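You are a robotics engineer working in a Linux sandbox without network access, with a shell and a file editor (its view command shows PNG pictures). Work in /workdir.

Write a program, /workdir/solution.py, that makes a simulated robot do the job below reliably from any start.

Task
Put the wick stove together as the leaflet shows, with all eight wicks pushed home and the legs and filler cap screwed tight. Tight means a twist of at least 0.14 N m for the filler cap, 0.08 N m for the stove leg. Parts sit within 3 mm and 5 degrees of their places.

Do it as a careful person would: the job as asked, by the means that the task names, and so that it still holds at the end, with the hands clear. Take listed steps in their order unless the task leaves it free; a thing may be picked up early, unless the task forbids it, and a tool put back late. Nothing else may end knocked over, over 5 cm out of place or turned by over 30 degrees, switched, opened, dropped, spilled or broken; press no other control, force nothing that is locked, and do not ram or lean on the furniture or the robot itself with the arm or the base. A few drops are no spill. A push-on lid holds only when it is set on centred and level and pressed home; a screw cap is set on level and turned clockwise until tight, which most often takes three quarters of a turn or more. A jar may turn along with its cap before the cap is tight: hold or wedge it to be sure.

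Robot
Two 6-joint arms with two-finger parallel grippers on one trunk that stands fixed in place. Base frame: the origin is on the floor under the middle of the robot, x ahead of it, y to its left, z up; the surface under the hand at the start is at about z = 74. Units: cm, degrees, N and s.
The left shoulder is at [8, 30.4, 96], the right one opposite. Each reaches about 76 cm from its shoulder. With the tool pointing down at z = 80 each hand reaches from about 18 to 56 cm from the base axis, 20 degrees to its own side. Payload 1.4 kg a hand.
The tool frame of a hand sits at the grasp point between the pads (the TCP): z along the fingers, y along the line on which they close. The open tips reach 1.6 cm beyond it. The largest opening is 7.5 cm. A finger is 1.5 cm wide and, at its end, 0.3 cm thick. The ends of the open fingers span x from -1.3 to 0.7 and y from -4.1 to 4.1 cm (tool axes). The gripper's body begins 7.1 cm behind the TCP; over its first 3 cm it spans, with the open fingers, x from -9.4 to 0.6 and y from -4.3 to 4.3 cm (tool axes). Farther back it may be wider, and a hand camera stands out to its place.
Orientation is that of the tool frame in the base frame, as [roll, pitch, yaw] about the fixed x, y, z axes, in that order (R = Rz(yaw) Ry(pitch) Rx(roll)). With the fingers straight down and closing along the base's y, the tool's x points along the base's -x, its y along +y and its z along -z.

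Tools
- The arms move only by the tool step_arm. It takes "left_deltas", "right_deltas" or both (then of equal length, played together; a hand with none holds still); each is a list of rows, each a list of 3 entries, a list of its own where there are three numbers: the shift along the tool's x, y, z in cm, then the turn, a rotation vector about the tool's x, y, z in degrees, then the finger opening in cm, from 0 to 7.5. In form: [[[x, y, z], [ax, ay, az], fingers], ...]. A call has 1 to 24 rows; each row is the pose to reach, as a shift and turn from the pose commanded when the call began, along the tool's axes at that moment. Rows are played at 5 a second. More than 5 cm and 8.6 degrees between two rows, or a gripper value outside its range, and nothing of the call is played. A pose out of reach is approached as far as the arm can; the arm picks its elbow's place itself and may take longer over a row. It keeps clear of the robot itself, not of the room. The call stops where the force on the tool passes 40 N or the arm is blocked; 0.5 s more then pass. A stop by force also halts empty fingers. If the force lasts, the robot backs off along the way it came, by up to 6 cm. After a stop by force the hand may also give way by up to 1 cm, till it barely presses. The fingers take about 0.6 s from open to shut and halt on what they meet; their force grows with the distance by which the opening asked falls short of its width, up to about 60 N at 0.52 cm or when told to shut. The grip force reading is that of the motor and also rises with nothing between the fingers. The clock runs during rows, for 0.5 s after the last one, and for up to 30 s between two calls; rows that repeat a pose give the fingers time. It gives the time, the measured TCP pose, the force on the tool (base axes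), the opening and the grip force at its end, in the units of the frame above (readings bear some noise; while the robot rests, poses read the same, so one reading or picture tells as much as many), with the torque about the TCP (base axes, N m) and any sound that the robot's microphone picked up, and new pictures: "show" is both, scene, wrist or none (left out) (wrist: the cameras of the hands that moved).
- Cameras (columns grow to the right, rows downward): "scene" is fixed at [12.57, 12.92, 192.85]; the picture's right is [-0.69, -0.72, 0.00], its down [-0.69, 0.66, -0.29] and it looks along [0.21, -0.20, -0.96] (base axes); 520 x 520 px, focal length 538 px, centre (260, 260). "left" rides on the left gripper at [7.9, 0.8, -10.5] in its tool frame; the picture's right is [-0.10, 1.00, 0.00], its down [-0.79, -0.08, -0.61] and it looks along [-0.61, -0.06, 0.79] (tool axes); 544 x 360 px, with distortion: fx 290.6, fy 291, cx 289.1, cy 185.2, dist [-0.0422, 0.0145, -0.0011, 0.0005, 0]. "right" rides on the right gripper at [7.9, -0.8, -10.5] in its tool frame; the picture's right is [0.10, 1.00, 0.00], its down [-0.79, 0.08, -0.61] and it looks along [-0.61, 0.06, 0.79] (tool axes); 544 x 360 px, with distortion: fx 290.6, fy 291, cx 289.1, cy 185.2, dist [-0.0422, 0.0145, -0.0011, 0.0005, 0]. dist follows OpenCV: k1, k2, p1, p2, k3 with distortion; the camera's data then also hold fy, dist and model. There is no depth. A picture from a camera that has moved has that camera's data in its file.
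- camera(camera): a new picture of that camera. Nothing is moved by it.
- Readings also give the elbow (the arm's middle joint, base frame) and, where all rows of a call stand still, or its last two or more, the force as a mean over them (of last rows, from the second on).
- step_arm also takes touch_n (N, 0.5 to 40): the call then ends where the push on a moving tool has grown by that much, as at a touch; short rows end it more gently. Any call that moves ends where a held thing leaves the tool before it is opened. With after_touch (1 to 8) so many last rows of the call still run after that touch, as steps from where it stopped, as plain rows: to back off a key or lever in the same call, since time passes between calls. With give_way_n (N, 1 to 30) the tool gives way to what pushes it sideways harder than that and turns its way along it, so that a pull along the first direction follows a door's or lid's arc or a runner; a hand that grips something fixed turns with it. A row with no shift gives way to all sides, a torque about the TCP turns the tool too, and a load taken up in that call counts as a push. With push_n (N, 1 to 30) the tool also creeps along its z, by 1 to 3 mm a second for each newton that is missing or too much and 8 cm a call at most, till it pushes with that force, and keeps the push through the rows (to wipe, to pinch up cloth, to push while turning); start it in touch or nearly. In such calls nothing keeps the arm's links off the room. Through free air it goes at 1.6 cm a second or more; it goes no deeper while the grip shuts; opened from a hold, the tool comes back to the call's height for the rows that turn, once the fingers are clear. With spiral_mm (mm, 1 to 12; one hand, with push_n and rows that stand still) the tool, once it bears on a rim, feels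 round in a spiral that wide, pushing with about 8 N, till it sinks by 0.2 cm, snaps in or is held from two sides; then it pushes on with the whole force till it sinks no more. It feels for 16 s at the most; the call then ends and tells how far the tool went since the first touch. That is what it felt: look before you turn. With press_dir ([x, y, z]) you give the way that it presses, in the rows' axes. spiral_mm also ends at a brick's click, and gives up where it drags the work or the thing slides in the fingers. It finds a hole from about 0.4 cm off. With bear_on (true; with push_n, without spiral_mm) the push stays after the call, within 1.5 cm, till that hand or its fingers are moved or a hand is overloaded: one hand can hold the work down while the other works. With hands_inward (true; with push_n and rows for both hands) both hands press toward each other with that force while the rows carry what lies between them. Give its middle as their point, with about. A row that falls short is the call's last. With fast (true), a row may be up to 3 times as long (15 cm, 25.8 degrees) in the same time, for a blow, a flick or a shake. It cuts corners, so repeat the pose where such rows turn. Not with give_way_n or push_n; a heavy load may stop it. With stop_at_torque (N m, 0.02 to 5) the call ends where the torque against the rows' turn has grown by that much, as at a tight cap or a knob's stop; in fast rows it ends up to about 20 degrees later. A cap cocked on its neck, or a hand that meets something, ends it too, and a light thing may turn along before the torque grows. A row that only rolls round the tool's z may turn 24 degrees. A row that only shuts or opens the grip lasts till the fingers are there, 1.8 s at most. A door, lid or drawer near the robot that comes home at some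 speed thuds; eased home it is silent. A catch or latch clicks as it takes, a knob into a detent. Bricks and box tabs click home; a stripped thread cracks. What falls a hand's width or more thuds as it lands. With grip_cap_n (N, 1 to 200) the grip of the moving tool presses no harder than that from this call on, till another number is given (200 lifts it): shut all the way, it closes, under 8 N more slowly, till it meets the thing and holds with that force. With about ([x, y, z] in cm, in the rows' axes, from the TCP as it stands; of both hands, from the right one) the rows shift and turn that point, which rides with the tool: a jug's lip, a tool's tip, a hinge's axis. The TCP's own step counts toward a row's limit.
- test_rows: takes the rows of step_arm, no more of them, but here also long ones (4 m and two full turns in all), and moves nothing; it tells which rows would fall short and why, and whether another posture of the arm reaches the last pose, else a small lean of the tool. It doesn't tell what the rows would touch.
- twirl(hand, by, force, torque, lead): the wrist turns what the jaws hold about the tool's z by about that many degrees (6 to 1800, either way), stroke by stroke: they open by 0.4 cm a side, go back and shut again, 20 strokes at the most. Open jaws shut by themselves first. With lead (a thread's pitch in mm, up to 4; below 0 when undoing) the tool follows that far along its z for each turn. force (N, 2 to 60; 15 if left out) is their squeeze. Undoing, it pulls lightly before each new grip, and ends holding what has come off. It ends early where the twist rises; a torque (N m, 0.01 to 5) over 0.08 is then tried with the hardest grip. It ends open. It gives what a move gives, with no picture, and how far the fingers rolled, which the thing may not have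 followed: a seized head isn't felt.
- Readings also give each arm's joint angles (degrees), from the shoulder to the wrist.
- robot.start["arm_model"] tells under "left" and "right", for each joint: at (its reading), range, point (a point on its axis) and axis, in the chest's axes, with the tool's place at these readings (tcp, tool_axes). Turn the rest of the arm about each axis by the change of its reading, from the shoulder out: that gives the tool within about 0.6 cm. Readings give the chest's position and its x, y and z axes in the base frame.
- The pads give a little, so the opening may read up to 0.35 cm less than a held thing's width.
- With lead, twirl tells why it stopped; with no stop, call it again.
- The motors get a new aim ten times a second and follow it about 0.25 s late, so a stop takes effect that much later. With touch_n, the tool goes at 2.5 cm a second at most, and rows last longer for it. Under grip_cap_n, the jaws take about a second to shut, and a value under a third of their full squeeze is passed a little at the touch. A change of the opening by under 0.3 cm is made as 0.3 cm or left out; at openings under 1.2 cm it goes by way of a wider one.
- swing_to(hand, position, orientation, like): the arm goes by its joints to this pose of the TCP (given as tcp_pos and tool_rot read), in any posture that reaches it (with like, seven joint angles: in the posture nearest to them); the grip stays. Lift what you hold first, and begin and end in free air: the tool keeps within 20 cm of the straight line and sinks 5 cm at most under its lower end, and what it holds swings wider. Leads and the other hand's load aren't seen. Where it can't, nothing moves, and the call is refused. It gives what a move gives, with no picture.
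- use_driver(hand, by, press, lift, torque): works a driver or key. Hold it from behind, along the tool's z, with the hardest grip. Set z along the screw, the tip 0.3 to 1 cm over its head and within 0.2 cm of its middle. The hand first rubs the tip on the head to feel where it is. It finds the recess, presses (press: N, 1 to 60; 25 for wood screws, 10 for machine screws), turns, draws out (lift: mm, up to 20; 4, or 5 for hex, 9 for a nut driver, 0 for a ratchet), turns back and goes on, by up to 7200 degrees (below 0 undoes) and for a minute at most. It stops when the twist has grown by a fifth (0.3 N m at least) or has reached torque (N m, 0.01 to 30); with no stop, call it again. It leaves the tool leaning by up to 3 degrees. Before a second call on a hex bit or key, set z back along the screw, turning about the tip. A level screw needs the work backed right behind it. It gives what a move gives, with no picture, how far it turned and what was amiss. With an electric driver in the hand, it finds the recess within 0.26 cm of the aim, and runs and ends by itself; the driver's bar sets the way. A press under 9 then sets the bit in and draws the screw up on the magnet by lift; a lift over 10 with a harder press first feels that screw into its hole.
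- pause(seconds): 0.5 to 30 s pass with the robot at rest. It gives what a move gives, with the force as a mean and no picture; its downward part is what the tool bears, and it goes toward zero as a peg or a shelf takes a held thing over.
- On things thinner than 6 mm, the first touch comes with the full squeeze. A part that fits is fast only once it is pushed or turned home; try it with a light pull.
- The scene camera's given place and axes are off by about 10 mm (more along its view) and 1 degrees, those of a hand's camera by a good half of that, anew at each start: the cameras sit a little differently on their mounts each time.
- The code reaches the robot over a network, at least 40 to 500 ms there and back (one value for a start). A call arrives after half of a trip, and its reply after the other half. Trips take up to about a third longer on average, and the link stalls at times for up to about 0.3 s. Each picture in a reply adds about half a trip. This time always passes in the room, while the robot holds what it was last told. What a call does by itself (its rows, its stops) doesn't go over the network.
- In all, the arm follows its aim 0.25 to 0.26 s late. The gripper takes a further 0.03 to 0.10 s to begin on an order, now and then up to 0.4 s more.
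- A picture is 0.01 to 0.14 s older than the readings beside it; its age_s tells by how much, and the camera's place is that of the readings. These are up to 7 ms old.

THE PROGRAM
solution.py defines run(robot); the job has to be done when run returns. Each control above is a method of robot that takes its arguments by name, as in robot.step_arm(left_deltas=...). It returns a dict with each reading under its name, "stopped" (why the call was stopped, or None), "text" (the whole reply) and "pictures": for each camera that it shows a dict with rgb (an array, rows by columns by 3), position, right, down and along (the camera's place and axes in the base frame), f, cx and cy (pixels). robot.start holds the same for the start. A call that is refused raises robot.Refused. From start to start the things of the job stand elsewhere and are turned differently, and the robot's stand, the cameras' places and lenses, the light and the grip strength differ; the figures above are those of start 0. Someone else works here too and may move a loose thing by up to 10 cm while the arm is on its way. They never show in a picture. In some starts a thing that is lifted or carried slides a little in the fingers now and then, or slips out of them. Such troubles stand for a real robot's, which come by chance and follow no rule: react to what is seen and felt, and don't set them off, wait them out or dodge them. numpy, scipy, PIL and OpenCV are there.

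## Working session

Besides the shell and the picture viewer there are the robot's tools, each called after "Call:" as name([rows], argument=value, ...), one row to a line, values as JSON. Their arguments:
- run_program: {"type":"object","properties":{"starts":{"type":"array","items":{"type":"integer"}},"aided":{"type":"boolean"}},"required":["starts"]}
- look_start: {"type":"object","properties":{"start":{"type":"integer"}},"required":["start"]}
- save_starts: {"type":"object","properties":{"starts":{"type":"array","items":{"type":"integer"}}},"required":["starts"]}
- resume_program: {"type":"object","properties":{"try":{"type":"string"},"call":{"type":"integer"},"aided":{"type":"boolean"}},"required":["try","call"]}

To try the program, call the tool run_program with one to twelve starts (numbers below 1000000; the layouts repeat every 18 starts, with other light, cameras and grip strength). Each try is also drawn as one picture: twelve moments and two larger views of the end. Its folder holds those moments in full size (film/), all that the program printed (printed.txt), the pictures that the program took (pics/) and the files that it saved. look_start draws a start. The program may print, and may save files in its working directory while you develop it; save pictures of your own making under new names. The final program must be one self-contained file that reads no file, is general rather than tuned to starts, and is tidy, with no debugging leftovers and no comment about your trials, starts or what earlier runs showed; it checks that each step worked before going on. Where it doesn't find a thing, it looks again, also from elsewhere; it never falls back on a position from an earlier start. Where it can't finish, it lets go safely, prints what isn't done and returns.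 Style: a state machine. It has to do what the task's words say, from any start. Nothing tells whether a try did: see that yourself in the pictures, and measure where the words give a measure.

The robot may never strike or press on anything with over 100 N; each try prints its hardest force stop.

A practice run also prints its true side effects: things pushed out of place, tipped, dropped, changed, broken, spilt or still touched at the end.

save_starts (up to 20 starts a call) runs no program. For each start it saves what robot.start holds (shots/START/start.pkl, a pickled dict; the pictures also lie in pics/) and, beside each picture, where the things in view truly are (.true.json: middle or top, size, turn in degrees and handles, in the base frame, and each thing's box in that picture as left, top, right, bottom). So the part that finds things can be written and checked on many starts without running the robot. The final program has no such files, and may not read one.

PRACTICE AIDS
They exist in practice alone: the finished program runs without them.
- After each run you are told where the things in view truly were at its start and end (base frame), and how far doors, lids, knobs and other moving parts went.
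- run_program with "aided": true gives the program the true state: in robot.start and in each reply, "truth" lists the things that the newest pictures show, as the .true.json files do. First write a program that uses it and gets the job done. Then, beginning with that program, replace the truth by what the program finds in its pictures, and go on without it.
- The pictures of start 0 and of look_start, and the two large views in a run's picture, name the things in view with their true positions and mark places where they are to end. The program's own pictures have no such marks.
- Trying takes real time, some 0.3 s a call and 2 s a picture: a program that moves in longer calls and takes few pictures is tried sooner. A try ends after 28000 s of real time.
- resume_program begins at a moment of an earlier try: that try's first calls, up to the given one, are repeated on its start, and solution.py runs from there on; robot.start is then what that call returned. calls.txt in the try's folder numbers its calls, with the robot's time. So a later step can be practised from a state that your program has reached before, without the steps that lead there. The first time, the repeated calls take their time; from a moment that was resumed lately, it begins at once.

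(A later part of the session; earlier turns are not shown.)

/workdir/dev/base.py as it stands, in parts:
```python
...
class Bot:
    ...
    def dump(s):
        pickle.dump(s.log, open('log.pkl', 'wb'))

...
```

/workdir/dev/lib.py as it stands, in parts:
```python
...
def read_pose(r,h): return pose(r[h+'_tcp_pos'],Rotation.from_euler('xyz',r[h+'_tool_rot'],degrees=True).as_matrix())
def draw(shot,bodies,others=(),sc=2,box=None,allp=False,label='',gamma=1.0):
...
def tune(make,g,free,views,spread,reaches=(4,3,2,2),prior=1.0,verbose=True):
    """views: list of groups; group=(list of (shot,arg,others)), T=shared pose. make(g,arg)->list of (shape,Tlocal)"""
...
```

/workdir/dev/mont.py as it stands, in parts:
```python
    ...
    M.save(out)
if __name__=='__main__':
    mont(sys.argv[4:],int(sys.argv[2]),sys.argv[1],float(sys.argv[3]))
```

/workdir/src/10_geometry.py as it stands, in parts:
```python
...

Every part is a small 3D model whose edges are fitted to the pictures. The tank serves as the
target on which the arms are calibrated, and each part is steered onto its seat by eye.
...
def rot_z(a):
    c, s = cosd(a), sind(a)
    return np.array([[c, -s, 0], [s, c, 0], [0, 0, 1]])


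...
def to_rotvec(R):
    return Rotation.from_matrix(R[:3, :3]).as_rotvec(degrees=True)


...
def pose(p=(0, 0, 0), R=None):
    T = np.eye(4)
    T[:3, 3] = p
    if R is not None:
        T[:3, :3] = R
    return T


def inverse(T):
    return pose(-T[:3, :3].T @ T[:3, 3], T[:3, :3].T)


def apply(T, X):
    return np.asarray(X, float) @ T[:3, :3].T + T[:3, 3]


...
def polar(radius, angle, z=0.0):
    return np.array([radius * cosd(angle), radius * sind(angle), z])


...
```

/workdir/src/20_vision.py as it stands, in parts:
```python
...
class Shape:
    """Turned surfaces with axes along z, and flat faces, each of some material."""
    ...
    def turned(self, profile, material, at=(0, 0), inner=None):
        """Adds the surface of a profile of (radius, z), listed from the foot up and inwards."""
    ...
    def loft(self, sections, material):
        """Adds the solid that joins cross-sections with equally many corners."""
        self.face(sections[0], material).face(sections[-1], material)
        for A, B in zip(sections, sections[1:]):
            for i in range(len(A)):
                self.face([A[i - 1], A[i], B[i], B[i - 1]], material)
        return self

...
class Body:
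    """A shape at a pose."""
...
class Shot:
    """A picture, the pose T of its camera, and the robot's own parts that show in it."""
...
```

View /tmp/a.png

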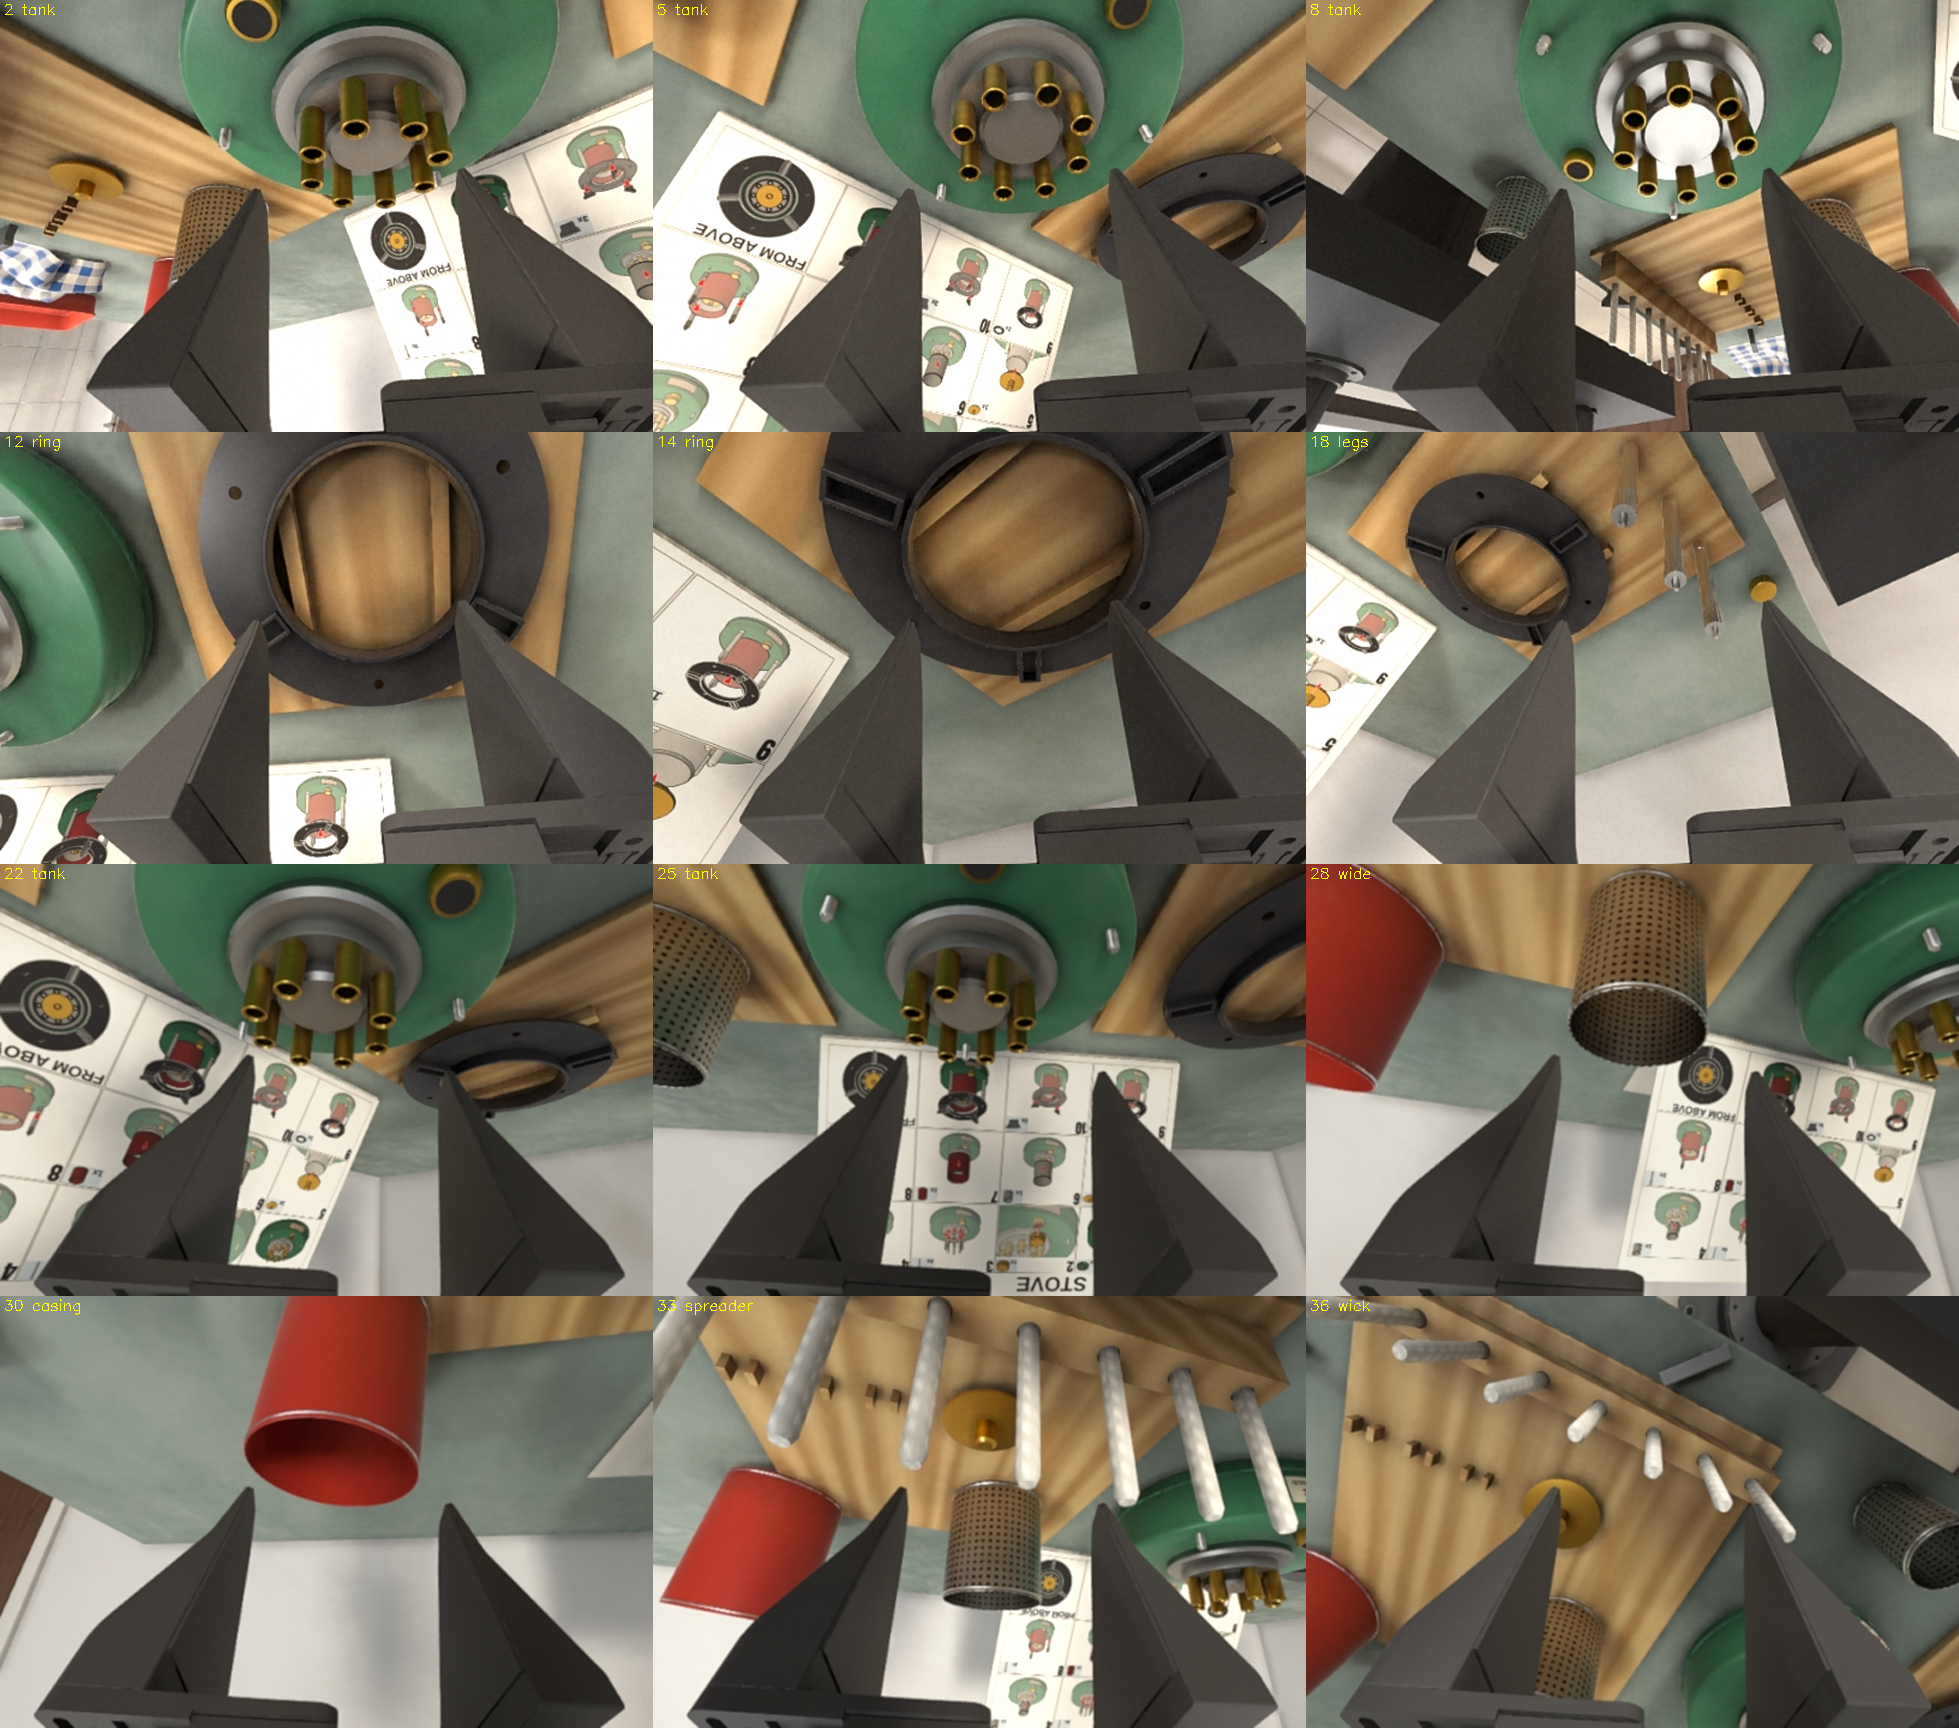

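```bash
cd /workdir && cat > dev/show.py <<'E'
import sys,pickle,numpy as np,cv2,glob
# usage: show.py run[_start] cols scale idx[:x0,y0,x1,y1]...
def rundir(run):
    run=str(run); a,*b=run.split('_')
    return sorted(glob.glob(f'/workdir/runs/{int(a):03d}_start{b[0] if b else "*"}'))[0]
def load(run): return pickle.load(open(rundir(run)+'/log.pkl','rb'))
def tile(ims,cols,out='/tmp/a.png'):
    w=max(i.shape[1] for i in ims);h=max(i.shape[0] for i in ims)
    M=np.zeros((h*((len(ims)+cols-1)//cols),w*cols,3),np.uint8)
    for k,i in enumerate(ims): M[(k//cols)*h:(k//cols)*h+i.shape[0],(k%cols)*w:(k%cols)*w+i.shape[1]]=i
    cv2.imwrite(out,M[...,::-1])
if __name__=='__main__':
    L=load(sys.argv[1]); cols=int(sys.argv[2]); sc=float(sys.argv[3]); ims=[]
    for a in sys.argv[4:]:
        k,*box=a.split(':'); t,c,r=L[int(k)][:3]; im=r['pictures'][c]['rgb']
        if box: x0,y0,x1,y1=map(int,box[0].split(',')); im=im[y0:y1,x0:x1]
        im=cv2.resize(np.ascontiguousarray(im),None,fx=sc,fy=sc,interpolation=cv2.INTER_CUBIC)
        cv2.putText(im,f'{k} {t}',(3,14),0,.5,(255,255,0),1); ims.append(im)
    tile(ims,cols)
E
python3 - <<'E'
exec(open('/workdir/dev/lib.py').read())
for s in (1,2,9,10):
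    L=load(f'6_{s}')
    print(s,[(i,t[0],c[0],round(r[c+'_opening'],1) if c!='scene' else 0) for i,(t,c,r) in enumerate(L) if t!='fine'],len(L))
r=L[3][2]; print({k:(v if k not in('pictures','truth','arm_model') else '...') for k,v in r.items()})
print({k:v for k,v in r['pictures']['left'].items() if k!='rgb'})
E
python3 dev/show.py 6_1 4 0.9 1 2 3 4 5 6 7 8 12 13 14 15; ls runs/006_start1 runs/006_start1/pics | head -20
```

```text
1 [(0, 's', 's', 0), (1, 'c', 'l', 7.5), (2, 'c', 'l', 4.0), (3, 'c', 'l', 0.8), (4, 'c', 'l', 7.5), (5, 'c', 'l', 4.0), (6, 'c', 'l', 0.8), (7, 'c', 'l', 7.5), (8, 'c', 'l', 4.0), (9, 'c', 'l', 0.8), (10, 'c', 'l', 7.5), (11, 'c', 'l', 4.0), (12, 'c', 'l', 0.7), (13, 'c', 'l', 7.5), (14, 'c', 'r', 7.5), (15, 'c', 'r', 4.0), (16, 'c', 'r', 0.8), (17, 'c', 'r', 7.5), (18, 'c', 'r', 4.0), (19, 'c', 'r', 0.8), (20, 'c', 'r', 7.5), (21, 'c', 'r', 4.0), (22, 'c', 'r', 0.8)] 53
2 [(0, 's', 's', 0), (1, 'c', 'l', 7.5), (2, 'c', 'l', 4.0), (3, 'c', 'l', 0.8), (4, 'c', 'l', 7.5), (5, 'c', 'l', 4.0), (6, 'c', 'l', 0.8), (7, 'c', 'l', 7.5), (8, 'c', 'l', 4.0), (9, 'c', 'l', 0.8), (10, 'c', 'l', 7.5), (11, 'c', 'l', 4.0), (12, 'c', 'l', 0.8), (13, 'c', 'l', 7.5), (14, 'c', 'r', 7.5), (15, 'c', 'r', 4.0), (16, 'c', 'r', 0.8), (17, 'c', 'r', 7.5), (18, 'c', 'r', 4.0), (19, 'c', 'r', 0.7), (20, 'c', 'r', 7.5), (21, 'c', 'r', 4.0), (22, 'c', 'r', 0.8), (23, 'c', 'r', 7.5)] 54
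9 [(0, 's', 's', 0), (1, 'c', 'l', 7.5), (2, 'c', 'l', 4.0), (3, 'c', 'l', 0.8), (4, 'c', 'l', 7.5), (5, 'c', 'l', 4.0), (6, 'c', 'l', 0.7), (7, 'c', 'l', 7.5), (8, 'c', 'l', 4.0), (9, 'c', 'l', 0.8), (10, 'c', 'l', 7.5), (11, 'c', 'r', 7.5), (12, 'c', 'r', 4.0), (13, 'c', 'r', 0.8), (14, 'c', 'r', 7.5), (15, 'c', 'r', 4.0), (16, 'c', 'r', 0.7), (17, 'c', 'r', 7.5), (18, 'c', 'r', 4.0), (19, 'c', 'r', 0.7), (20, 'c', 'r', 7.5), (21, 'c', 'r', 4.0)] 52
10 [(0, 's', 's', 0), (1, 'c', 'l', 7.5), (2, 'c', 'l', 4.0), (3, 'c', 'l', 0.8), (4, 'c', 'l', 7.5), (5, 'c', 'l', 4.0), (6, 'c', 'l', 0.8), (7, 'c', 'l', 7.5), (8, 'c', 'l', 4.0), (9, 'c', 'l', 0.8), (10, 'c', 'l', 7.5), (11, 'c', 'l', 4.0), (12, 'c', 'l', 0.7), (13, 'c', 'l', 7.5), (14, 'c', 'r', 7.5), (15, 'c', 'r', 4.0), (16, 'c', 'r', 0.8), (17, 'c', 'r', 7.5), (18, 'c', 'r', 4.0), (19, 'c', 'r', 0.7), (20, 'c', 'r', 7.5), (21, 'c', 'r', 4.0), (22, 'c', 'r', 0.8), (23, 'c', 'r', 7.5)] 54
{'stopped': None, 'text': 'taken', 'clock': 10.9, 'left_tcp_pos': [35.82, 10.15, 90.61], 'left_tool_rot': [180.0, 19.7, 147.6], 'left_force': [1.8, -1.5, 0.7], 'left_moment': [-0.01, 0.01, 0.01], 'left_opening': 0.8, 'left_grip_force': 0.1, 'left_joint angles': [33.7, 12.3, 0.0, 107.7, 40.2, 90.4, 1.1], 'left_elbow': [12.4, 25.79, 121.8], 'right_tcp_pos': [23.93, -43.94, 100.9], 'right_tool_rot': [-179.9, 4.7, 179.8], 'right_force': [-1.7, -0.1, -2.2], 'right_moment': [-0.04, 0.01, -0.04], 'right_opening': 7.49, 'right_grip_force': 0.1, 'right_joint angles': [-33.6, -5.3, 0.0, 102.4, 78.8, 87.5, -33.3], 'right_elbow': [5.6, -29.81, 122.31], 'chest position': [0.01, -0.0, 95.99], 'chest axes': [[1.0, 0.0, 0.0], [0.0, 1.0, 0.0], [0.0, 0.0, 1.0]], 'truth': '...', 'pictures': '...', 'arm_model': '...', "left joints allow a turn about the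 tool's z of": [120.0, -120.0], "right joints allow a turn about the tool's z of": [160.0, -80.0], 'taken': '', 'left_mean force': [2.27, -1.31, 0.2], 'right_mean force': [-0.95, 0.38, -1.31]}
{'position': array([26.96, 16.72, 97.82]), 'right': array([0.61, 0.79, 0.03]), 'down': array([ 0.41, -0.35,  0.84]), 'along': array([ 0.68, -0.5 , -0.54]), 'f': 290.6, 'cx': 289.1, 'cy': 185.2, 'fy': 291.0, 'dist': array([-0.04,  0.01, -0.  ,  0.  ,  0.  ]), 'model': 'radial', 'age_s': 0.105}
runs/006_start1:
calls.txt
film
film.png
log.pkl
pics
printed.txt
solution.py

runs/006_start1/pics:
000_left.json
000_left.png
000_right.json
000_right.png
000_scene.json
000_scene.png
003_scene.json
003_scene.png
005_left.json
005_left.png
```

View /tmp/a.png

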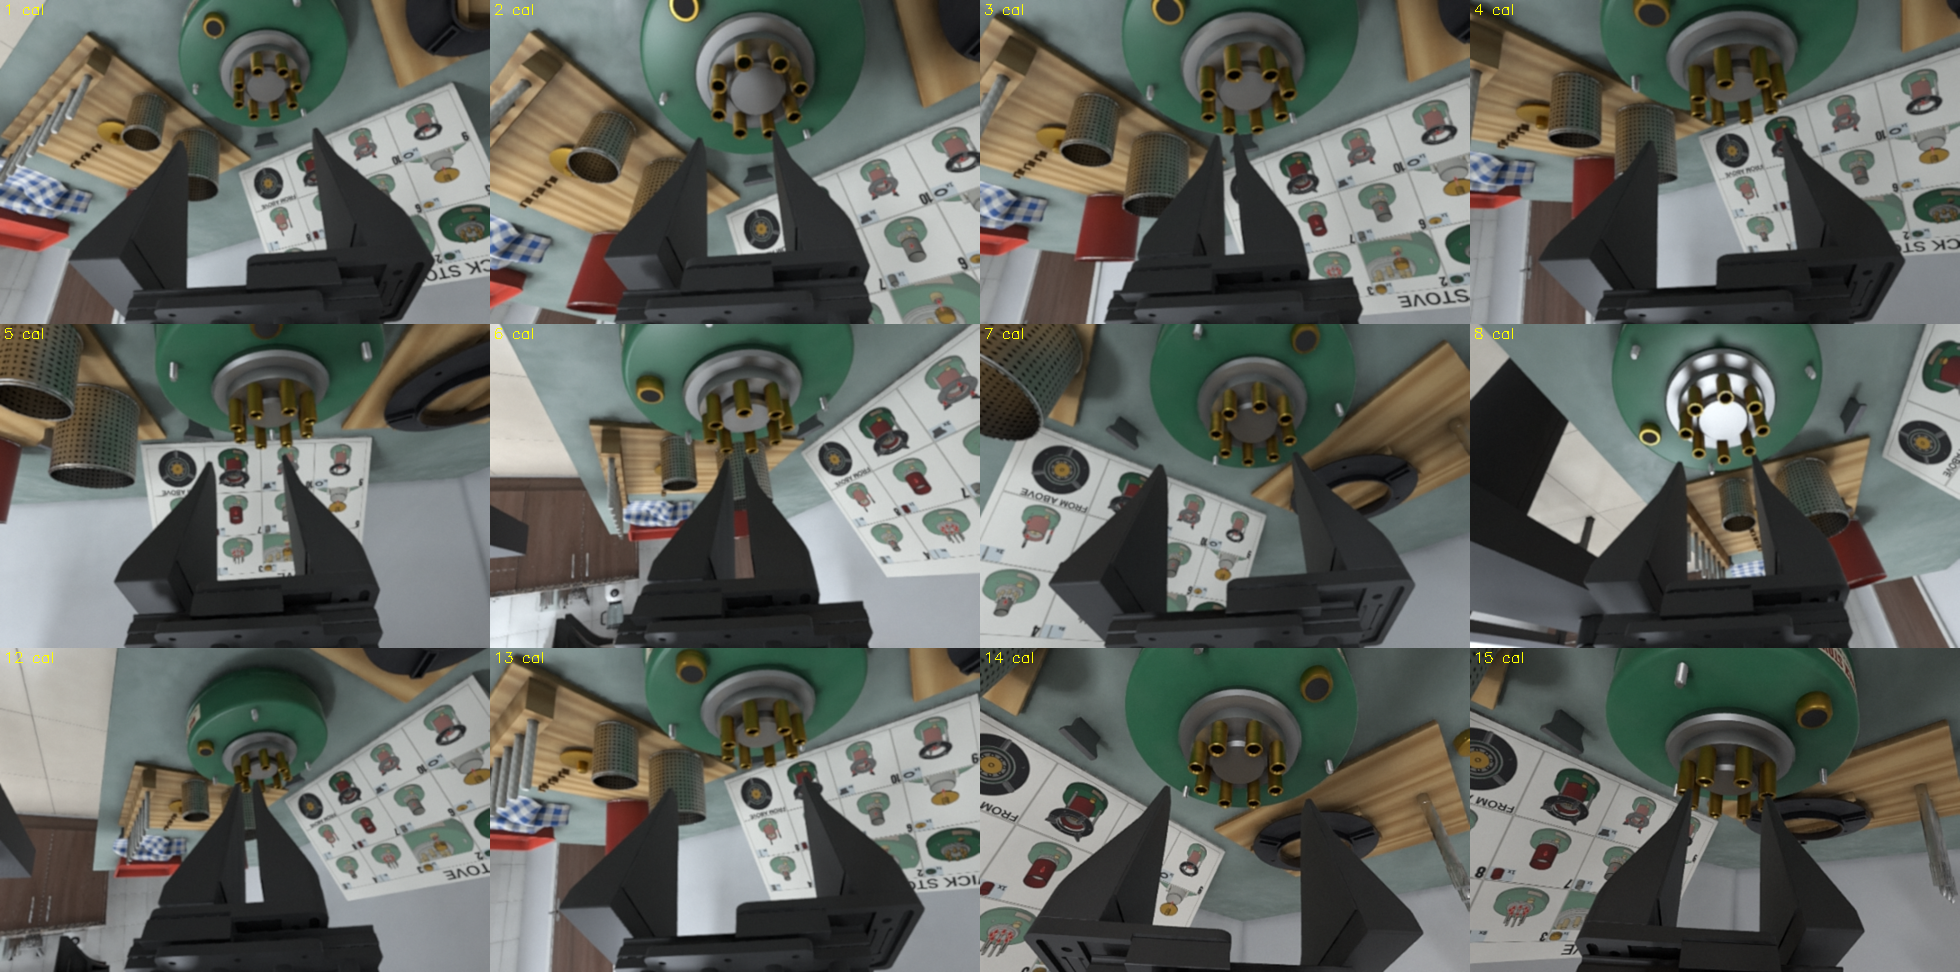

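```bash
cd /workdir && cat > dev/t_tank.py <<'E'
exec(open('/workdir/dev/lib.py').read())
def make_tank(g,arg=None):
    s=Shape(.35)
    s.turned([(g['rb'],0),(g['rb'],g['zb']),(g['rb']-.6,g['zt']),(0,g['zt'])],GREEN)
    s.turned([(g['r1'],g['zt']),(g['r1'],g['z1']),(g['r1b'],g['z1b']),(g['r2'],g['z1b']),(g['r2'],g['z2']),(g['r3'],g['z2']),(g['r3'],g['z3']),(0,g['z3'])],STEEL)
    for k in range(8):
        at=polar(g['R'],22.5+45*k)[:2]
        s.turned([(g['rt'],g['z2']),(g['rt'],10),(g['rh'],10)],BRASS,at).turned([(g['rh'],10),(0,10)],HOLE,at)
    s.turned([(g['rn'],g['zt']),(g['rn'],g['zn']),(g['rd'],g['zn'])],BRASS,(-g['xn'],0)).turned([(g['rd'],g['zn']),(0,g['zn'])],HOLE,(-g['xn'],0))
    for k in range(3): s.turned([(g['rs'],g['zt']),(g['rs'],g['zs']),(0,g['zs'])],STEEL,polar(g['Rs'],120*k)[:2])
    return [(s,np.eye(4))]
G=dict(rb=10,zb=4.9,zt=5.5,r1=5.35,z1=6.0,r1b=5.05,z1b=6.4,r2=4.1,z2=7.4,r3=2.4,z3=8.4,R=3.32,rt=.575,rh=.43,rn=1.03,zn=6.63,rd=.78,xn=7.9,rs=.3,zs=6.85,Rs=8.6)
def finger_sections(g,side,opening):
    secs=[]
    for k in range(4):
        z,xf,xb,gp,t=(g[n+str(k)] for n in ('z','xf','xb','g','t'))
        y0=side*(opening/2+gp); y1=side*(opening/2+t)
        secs.append([(xf,y0,z),(xf,y1,z),(xb,y1,z),(xb,y0,z)])
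    return secs
GF=dict(z0=1.15,xf0=.6,xb0=-.62,g0=0,t0=.24,z1=-1.48,xf1=.6,xb1=-2.58,g1=0,t1=.71,z2=-3,xf2=.6,xb2=-4,g2=.3,t2=1.3,z3=-5,xf3=.6,xb3=-6,g3=.3,t3=2.17)
def make_fingers(g,opening): return [(Shape(.25).loft(finger_sections(g,s,opening),FINGER),np.eye(4)) for s in (-1,1)]
def truth_tank(L):
    t=[t for t in L[0][2]['truth'] if t['name']=='stove tank'][0]
    return pose([*t['centre'][:2],74],rot_z(t['yaw']+90))
if __name__=='__main__':
    tank=make_tank(G)[0][0]; out={}
    for s in (1,2,9,10):
        L=load(f'6_{s}'); T0=truth_tank(L); ims=[]; res=[]
        for i,(t,c,r) in enumerate(L):
            if c=='scene': continue
            tool=read_pose(r,c)
            sh=Shot(r['pictures'][c],None,[Body(f,tool) for f,_ in make_fingers(GF,r[c+'_opening'])])
            t0=time.time()
            b=Body(tank,T0.copy())
            if t=='fine': b.T=prev.copy()
            F=fit([sh],[b],[1,1,1,3,3,3],frame=pose(b.place+[0,0,8]),jump=0 if t=='fine' else 40,reaches=(8,5,3.5,2.5,2,2)); prev=b.T
            D=b.T@inverse(T0); p=apply(b.T,[0,0,10])-apply(T0,[0,0,10])
            if t!='fine': print(s,i,c,'%.2f'%F.agreement,F.points,p,to_rotvec(D),'%.2fs'%(time.time()-t0))
            res.append((i,t,c,b.T,F.agreement))
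            if t!='fine': ims.append(draw(sh,[b],sc=1.3,box=(300,200),label=i))
        out[s]=res; tile(ims,5,f'/tmp/t{s}.png')
    pickle.dump(out,open('/tmp/tankfits.pkl','wb'))
E
python3 dev/t_tank.py
```

```text
1 1 left 0.89 551 [-0.8  -0.08 -1.79] [-1.09  3.61  2.84] 0.24s
1 2 left 0.85 642 [-0.58  0.01 -1.09] [-0.81  3.25  3.46] 0.20s
1 3 left 0.81 559 [-0.37 -0.24 -1.5 ] [-1.27  3.34  2.66] 0.16s
1 4 left 0.79 499 [-0.01 -0.45 -1.83] [-1.47  3.87  2.03] 0.15s
1 5 left 0.83 524 [ 0.77  0.33 -1.79] [-0.92  2.58  2.35] 0.16s
1 6 left 0.44 533 [-0.91 -0.8  -1.24] [0.58 4.1  1.46] 0.16s
1 7 left 0.87 597 [ 0.53  0.56 -1.19] [0.17 1.89 3.03] 0.18s
1 8 left 0.82 634 [-1.44  0.48 -1.01] [-0.76  4.78  3.33] 0.17s
1 9 left 0.82 513 [-0.34 -0.35 -2.53] [-1.51  3.89  1.87] 0.16s
1 10 left 0.75 541 [-0.26  0.18 -2.64] [-1.31  3.51  2.6 ] 0.16s
1 11 left 0.73 541 [ 0.55  1.02 -2.56] [-0.36  2.24  2.52] 0.19s
1 12 left 0.72 541 [-0.77 -0.98 -2.06] [-2.52  4.66  2.34] 0.15s
1 13 left 0.80 498 [-0.05 -0.25 -2.04] [-1.49  3.97  2.2 ] 0.14s
1 14 right 0.91 617 [0.46 1.4  0.9 ] [ 3.35 -2.47  0.52] 0.16s
1 15 right 0.80 523 [0.21 1.4  1.39] [ 2.92 -2.11  0.75] 0.14s
1 16 right 0.76 533 [0.31 1.35 1.32] [ 3.03 -2.24  0.68] 0.15s
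1 17 right 0.82 557 [0.17 1.13 1.16] [ 2.81 -1.94  0.47] 0.15s
1 18 right 0.82 552 [0.52 1.61 1.74] [ 2.96 -2.2   0.61] 0.15s
1 19 right 0.76 357 [0.48 1.64 1.42] [ 3.16 -2.22  0.66] 0.12s
1 20 right 0.82 530 [0.63 1.7  1.62] [ 2.93 -2.43  0.79] 0.17s
1 21 right 0.77 522 [0.34 1.55 1.38] [ 3.12 -1.95  0.44] 0.17s
1 22 right 0.81 518 [0.32 1.38 1.46] [ 2.87 -2.12  0.76] 0.20s
2 1 left 0.88 590 [ 0.3  -1.58  1.19] [-2.64 -3.65 -1.57] 0.20s
2 2 left 0.91 675 [-0.03 -1.23  0.48] [-2.84 -3.6  -1.5 ] 0.18s
2 3 left 0.85 594 [-0.01 -1.32  1.03] [-2.85 -4.05 -1.45] 0.15s
2 4 left 0.78 533 [-0.22 -1.32  1.48] [-2.26 -3.64 -1.35] 0.15s
2 5 left 0.83 545 [-0.43 -1.76  1.23] [-2.54 -2.84 -1.23] 0.16s
2 6 left 0.78 540 [ 0.11 -0.79  1.14] [-1.62 -3.99 -1.43] 0.16s
2 7 left 0.94 624 [-0.13 -1.73  0.55] [-1.52 -3.28 -1.86] 0.18s
2 8 left 0.81 636 [ 0.25 -1.02  0.66] [-2.98 -3.01 -1.71] 0.18s
2 9 left 0.79 512 [ 0.01 -1.51  2.1 ] [-2.37 -3.61 -1.48] 0.19s
2 10 left 0.77 510 [-0.06 -1.65  1.88] [-2.53 -3.46 -1.67] 0.17s
2 11 left 0.77 547 [-0.5  -2.43  1.52] [-3.51 -2.25 -1.39] 0.16s
2 12 left 0.75 489 [ 0.4  -0.46  1.39] [-0.54 -3.93 -1.45] 0.17s
2 13 left 0.77 541 [-0.08 -1.28  1.62] [-2.28 -3.59 -1.24] 0.16s
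2 14 right 0.90 586 [-1.56  1.    0.64] [ 3.95  1.57 -2.42] 0.18s
2 15 right 0.86 587 [-1.43  0.69  0.53] [ 4.29  1.58 -2.25] 0.17s
2 16 right 0.44 503 [-1.32  0.94  0.96] [2.15 1.82 1.2 ] 0.15s
2 17 right 0.81 533 [-1.17  0.09  0.86] [ 3.33  2.12 -1.4 ] 0.17s
2 18 right 0.83 513 [-1.41  1.47  0.25] [ 4.67  1.37 -1.72] 0.15s
2 19 right 0.82 535 [-1.49  1.09  0.86] [ 4.06  2.01 -1.35] 0.20s
2 20 right 0.78 534 [-1.22  0.93  0.76] [ 3.89  1.82 -2.07] 0.17s
2 21 right 0.69 517 [-0.9   0.72  1.17] [ 3.17  1.02 -1.52] 0.17s
2 22 right 0.70 525 [-1.66  1.44  0.13] [ 4.2   1.94 -2.05] 0.16s
2 23 right 0.45 553 [-1.6   0.83  1.27] [ 1.63  0.34 -0.1 ] 0.16s
9 1 left 0.86 587 [0.72 0.19 0.03] [-2.34  0.38  4.11] 0.21s
9 2 left 0.83 593 [0.62 0.07 0.1 ] [-2.58  0.36  4.27] 0.16s
9 3 left 0.73 536 [ 0.58 -0.12  0.37] [-3.21  1.19  3.55] 0.15s
9 4 left 0.82 537 [0.39 0.21 0.24] [-3.79  0.1   3.47] 0.15s
9 5 left 0.77 545 [ 0.68 -0.29  0.28] [-1.74  2.24  3.37] 0.15s
9 6 left 0.80 536 [0.84 0.12 0.26] [-3.18  1.49  3.37] 0.16s
9 7 left 0.79 553 [ 1.24  0.62 -0.02] [-2.59  0.9   3.91] 0.16s
9 8 left 0.78 502 [0.7  0.73 0.02] [-3.49  0.33  3.47] 0.15s
9 9 left 0.76 513 [ 1.39 -0.1   0.07] [-2.28  1.79  3.39] 0.15s
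9 10 left 0.55 564 [0.67 0.08 0.43] [-2.5   0.29  3.57] 0.16s
9 11 right 0.89 572 [ 0.42 -0.21 -0.54] [-1.24 -1.21 -2.09] 0.17s
9 12 right 0.89 579 [ 0.3   0.15 -0.47] [-0.99 -1.18 -2.38] 0.19s
9 13 right 0.82 512 [ 0.33  0.54 -0.38] [-0.53 -0.51 -2.7 ] 0.15s
9 14 right 0.83 524 [-0.01  0.4  -0.89] [-1.41  0.69 -2.06] 0.16s
9 15 right 0.83 564 [0.73 0.18 0.09] [-0.41 -1.73 -2.45] 0.16s
9 16 right 0.94 607 [-0.31 -0.32 -0.69] [-1.78  0.09 -1.36] 0.17s
9 17 right 0.80 523 [ 0.68 -0.06 -0.54] [-0.65 -0.43 -2.71] 0.16s
9 18 right 0.78 446 [ 0.77 -0.09 -0.78] [-1.45 -1.16 -2.14] 0.15s
9 19 right 0.74 531 [ 0.39 -0.09 -1.55] [-1.3   0.57 -1.97] 0.16s
9 20 right 0.78 543 [ 1.16 -0.2   0.19] [-0.39 -2.01 -2.33] 0.16s
9 21 right 0.84 542 [ 0.46  0.35 -0.44] [-0.46 -0.49 -2.53] 0.15s
10 1 left 0.90 571 [ 0.36  0.58 -0.33] [0.61 0.4  1.9 ] 0.21s
10 2 left 0.88 645 [ 0.2   0.29 -0.05] [ 0.81 -0.02  1.72] 0.17s
10 3 left 0.80 563 [ 0.22  0.15 -0.21] [0.36 0.21 1.76] 0.16s
10 4 left 0.79 510 [ 0.33  0.09 -0.3 ] [0.04 0.93 1.91] 0.14s
10 5 left 0.82 544 [ 0.55  0.46 -0.05] [ 0.54 -0.21  1.84] 0.15s
10 6 left 0.79 530 [ 0.08  0.08 -0.4 ] [0.2  1.9  1.87] 0.15s
10 7 left 0.85 637 [0.43 0.62 0.01] [ 1.89 -0.21  1.44] 0.17s
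10 8 left 0.79 634 [-0.17  0.34 -0.13] [0.06 1.64 1.78] 0.18s
10 9 left 0.80 511 [ 0.52  0.54 -0.6 ] [0.04 0.95 1.88] 0.16s
10 10 left 0.78 524 [ 0.69  0.65 -0.7 ] [0.43 0.54 1.75] 0.16s
10 11 left 0.73 518 [ 0.96  1.03 -0.05] [ 0.51 -0.8   1.79] 0.16s
10 12 left 0.77 523 [ 0.27 -0.06 -0.88] [-0.11  2.06  1.66] 0.19s
10 13 left 0.79 524 [ 0.41  0.28 -0.39] [0.07 0.86 2.05] 0.16s
10 14 right 0.89 583 [0.4  2.12 0.49] [ 3.55 -1.89 -0.22] 0.18s
10 15 right 0.84 609 [0.26 1.86 0.45] [ 3.97 -1.89 -0.39] 0.17s
10 16 right 0.85 533 [0.26 1.89 1.01] [ 3.63 -1.56 -0.29] 0.16s
10 17 right 0.83 538 [-0.07  1.86  0.84] [ 3.25 -1.43 -0.28] 0.16s
10 18 right 0.80 546 [0.41 1.71 0.88] [ 3.45 -1.73 -0.42] 0.15s
10 19 right 0.82 546 [0.57 2.15 1.35] [ 3.61 -1.6  -0.38] 0.17s
10 20 right 0.82 528 [0.51 2.   0.92] [ 3.53 -1.6  -0.36] 0.16s
10 21 right 0.62 503 [0.36 2.12 1.24] [ 0.6  -1.62 -0.03] 0.16s
10 22 right 0.76 465 [0.37 2.25 1.09] [ 3.91 -1.48 -0.22] 0.18s
10 23 right 0.85 560 [0.31 1.96 1.09] [ 3.55 -1.56 -0.36] 0.16s
```

View /tmp/t1.png

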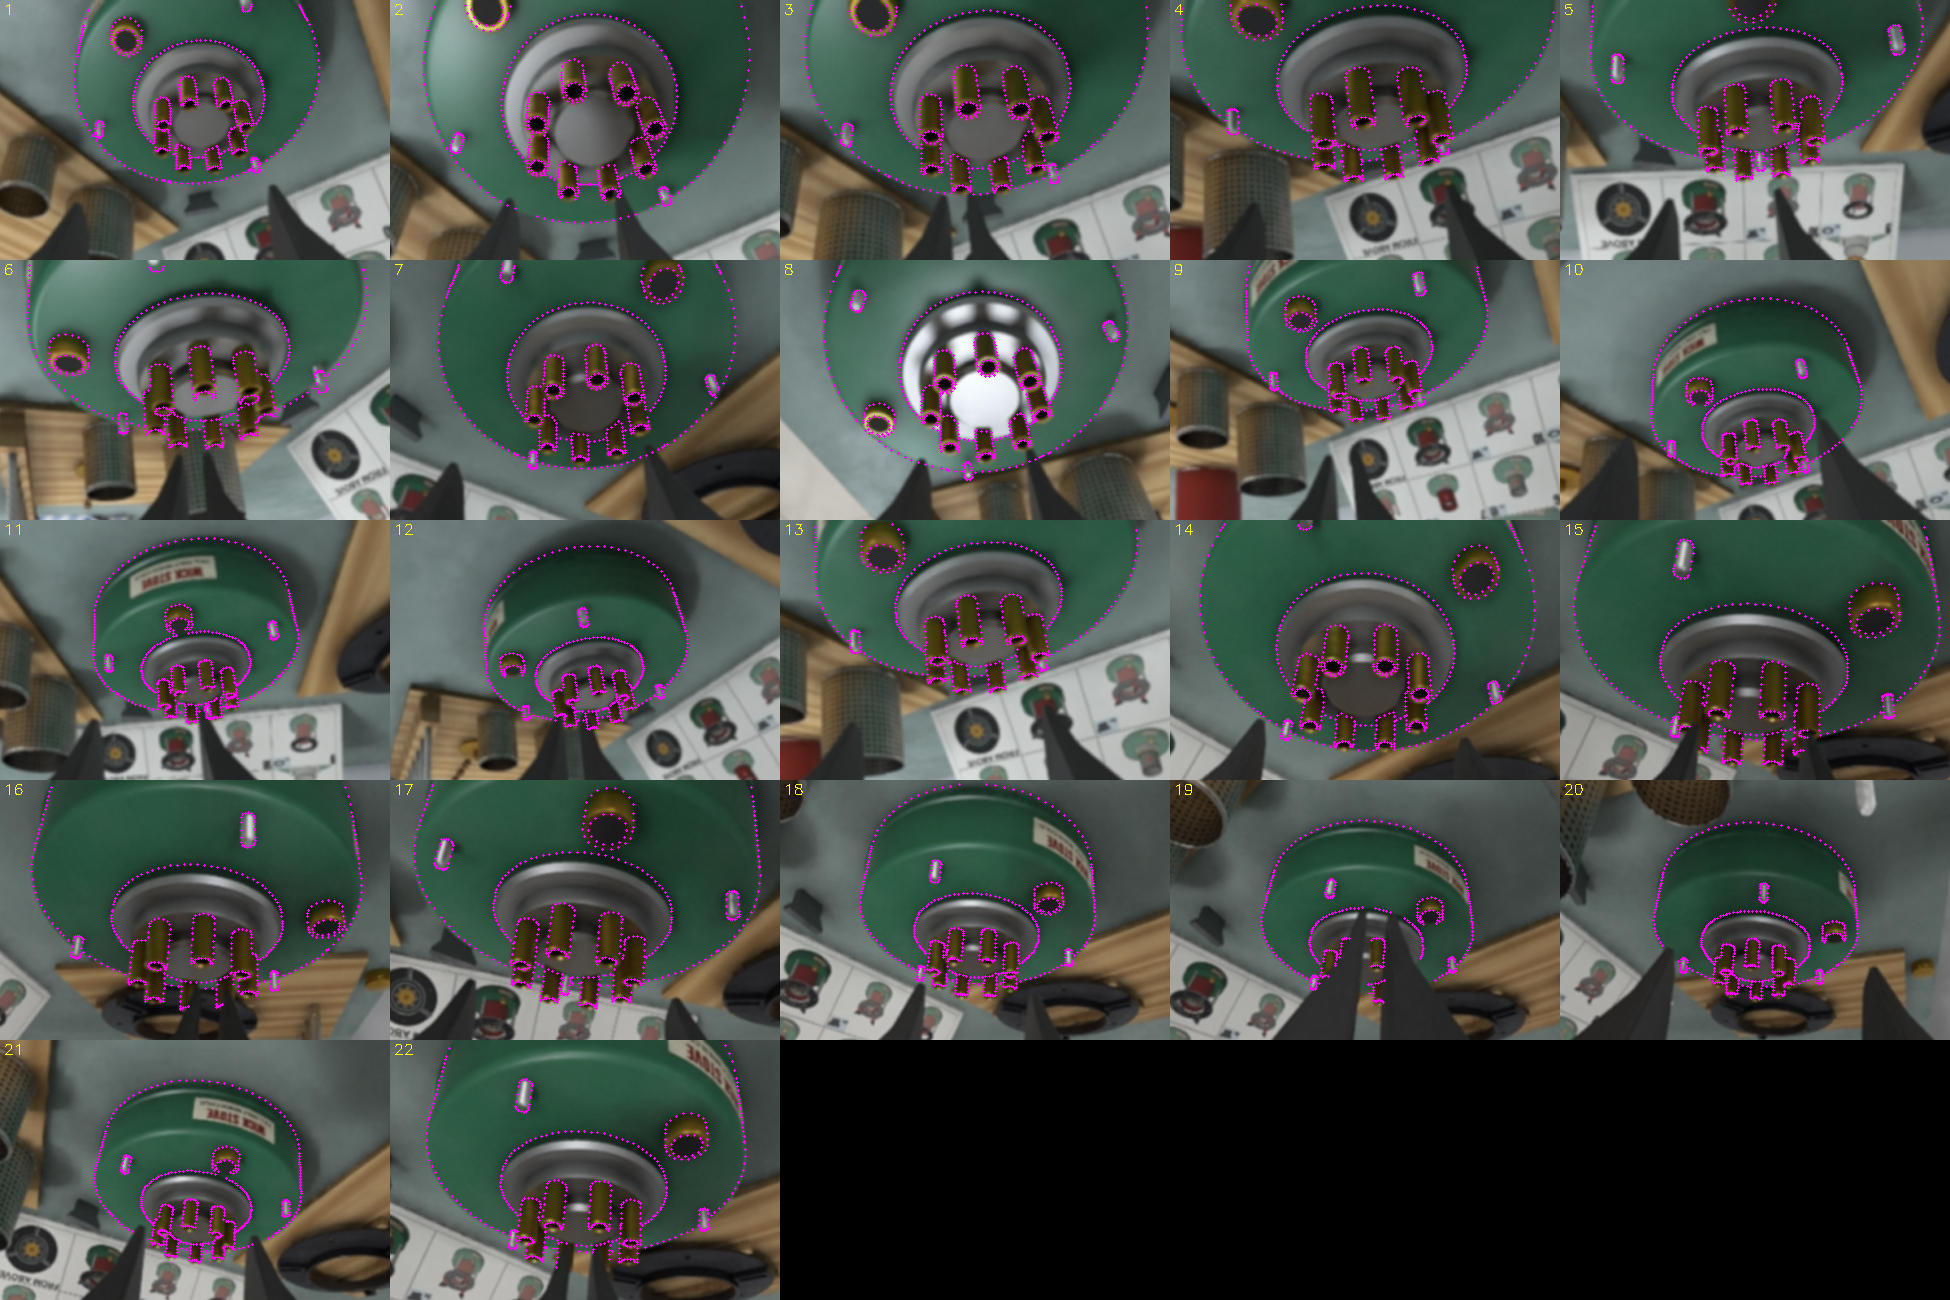

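```bash
cd /workdir && cat > dev/t_tank2.py <<'E'
__name__='x'
exec(open('/workdir/dev/t_tank.py').read())
out=pickle.load(open('/tmp/tankfits.pkl','rb')); views=[]
for s in out:
    L=load(f'6_{s}')
    for i,t,c,T,a in out[s]:
        if t=='cal' and a>.74 and len(views)%1==0:
            r=L[i][2]; tool=read_pose(r,c)
            sh=Shot(r['pictures'][c],None,[Body(f,tool) for f,_ in make_fingers(GF,r[c+'_opening']+.0)])
            views.append(dict(T=T,shots=[(sh,None,[])]))
views=views[::2]
g=tune(make_tank,dict(G),['zb','zt','r1','z1','r2','z2','R','rt','rh','rn','zn','rd','xn','rs','zs','Rs'],views,[1,1,1,3,3,3],reaches=(3,2,2,2))
print(g)
E
time python3 dev/t_tank2.py; python3 dev/show.py 6_10 2 3 1:130,130,460,360 3:130,130,460,360 15:100,130,430,360 16:100,130,430,360
```

```text
3 med 0.42 {'zb': 5.05, 'zt': 5.56, 'r1': 5.35, 'z1': 6.06, 'r2': 3.97, 'z2': 7.44, 'R': 3.35, 'rt': 0.57, 'rh': 0.4, 'rn': 1.04, 'zn': 6.64, 'rd': 0.78, 'xn': 7.94, 'rs': 0.31, 'zs': 6.81, 'Rs': 8.63}
2 med 0.39 {'zb': 5.13, 'zt': 5.57, 'r1': 5.35, 'z1': 6.12, 'r2': 3.92, 'z2': 7.46, 'R': 3.37, 'rt': 0.57, 'rh': 0.39, 'rn': 1.05, 'zn': 6.64, 'rd': 0.78, 'xn': 7.96, 'rs': 0.31, 'zs': 6.79, 'Rs': 8.64}
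2 med 0.38 {'zb': 5.19, 'zt': 5.58, 'r1': 5.37, 'z1': 6.15, 'r2': 3.93, 'z2': 7.47, 'R': 3.38, 'rt': 0.57, 'rh': 0.38, 'rn': 1.05, 'zn': 6.64, 'rd': 0.78, 'xn': 7.97, 'rs': 0.32, 'zs': 6.78, 'Rs': 8.66}
2 med 0.37 {'zb': 5.21, 'zt': 5.58, 'r1': 5.35, 'z1': 6.18, 'r2': 3.92, 'z2': 7.47, 'R': 3.38, 'rt': 0.57, 'rh': 0.37, 'rn': 1.06, 'zn': 6.64, 'rd': 0.78, 'xn': 7.98, 'rs': 0.31, 'zs': 6.78, 'Rs': 8.66}
{'rb': 10, 'zb': 5.212622896096919, 'zt': 5.577421253108816, 'r1': 5.3511752857030634, 'z1': 6.181645600462291, 'r1b': 5.05, 'z1b': 6.4, 'r2': 3.9213673326735052, 'z2': 7.4728416715754, 'r3': 2.4, 'z3': 8.4, 'R': 3.3813732000660517, 'rt': 0.5735638127602474, 'rh': 0.371762641333969, 'rn': 1.0574323957883687, 'zn': 6.640171497121085, 'rd': 0.7770620032666773, 'xn': 7.978895310274882, 'rs': 0.31458801064771674, 'zs': 6.7784846874889295, 'Rs': 8.664812477140261}
real	0m10.558s
user	0m18.766s
sys	0m0.535s
```

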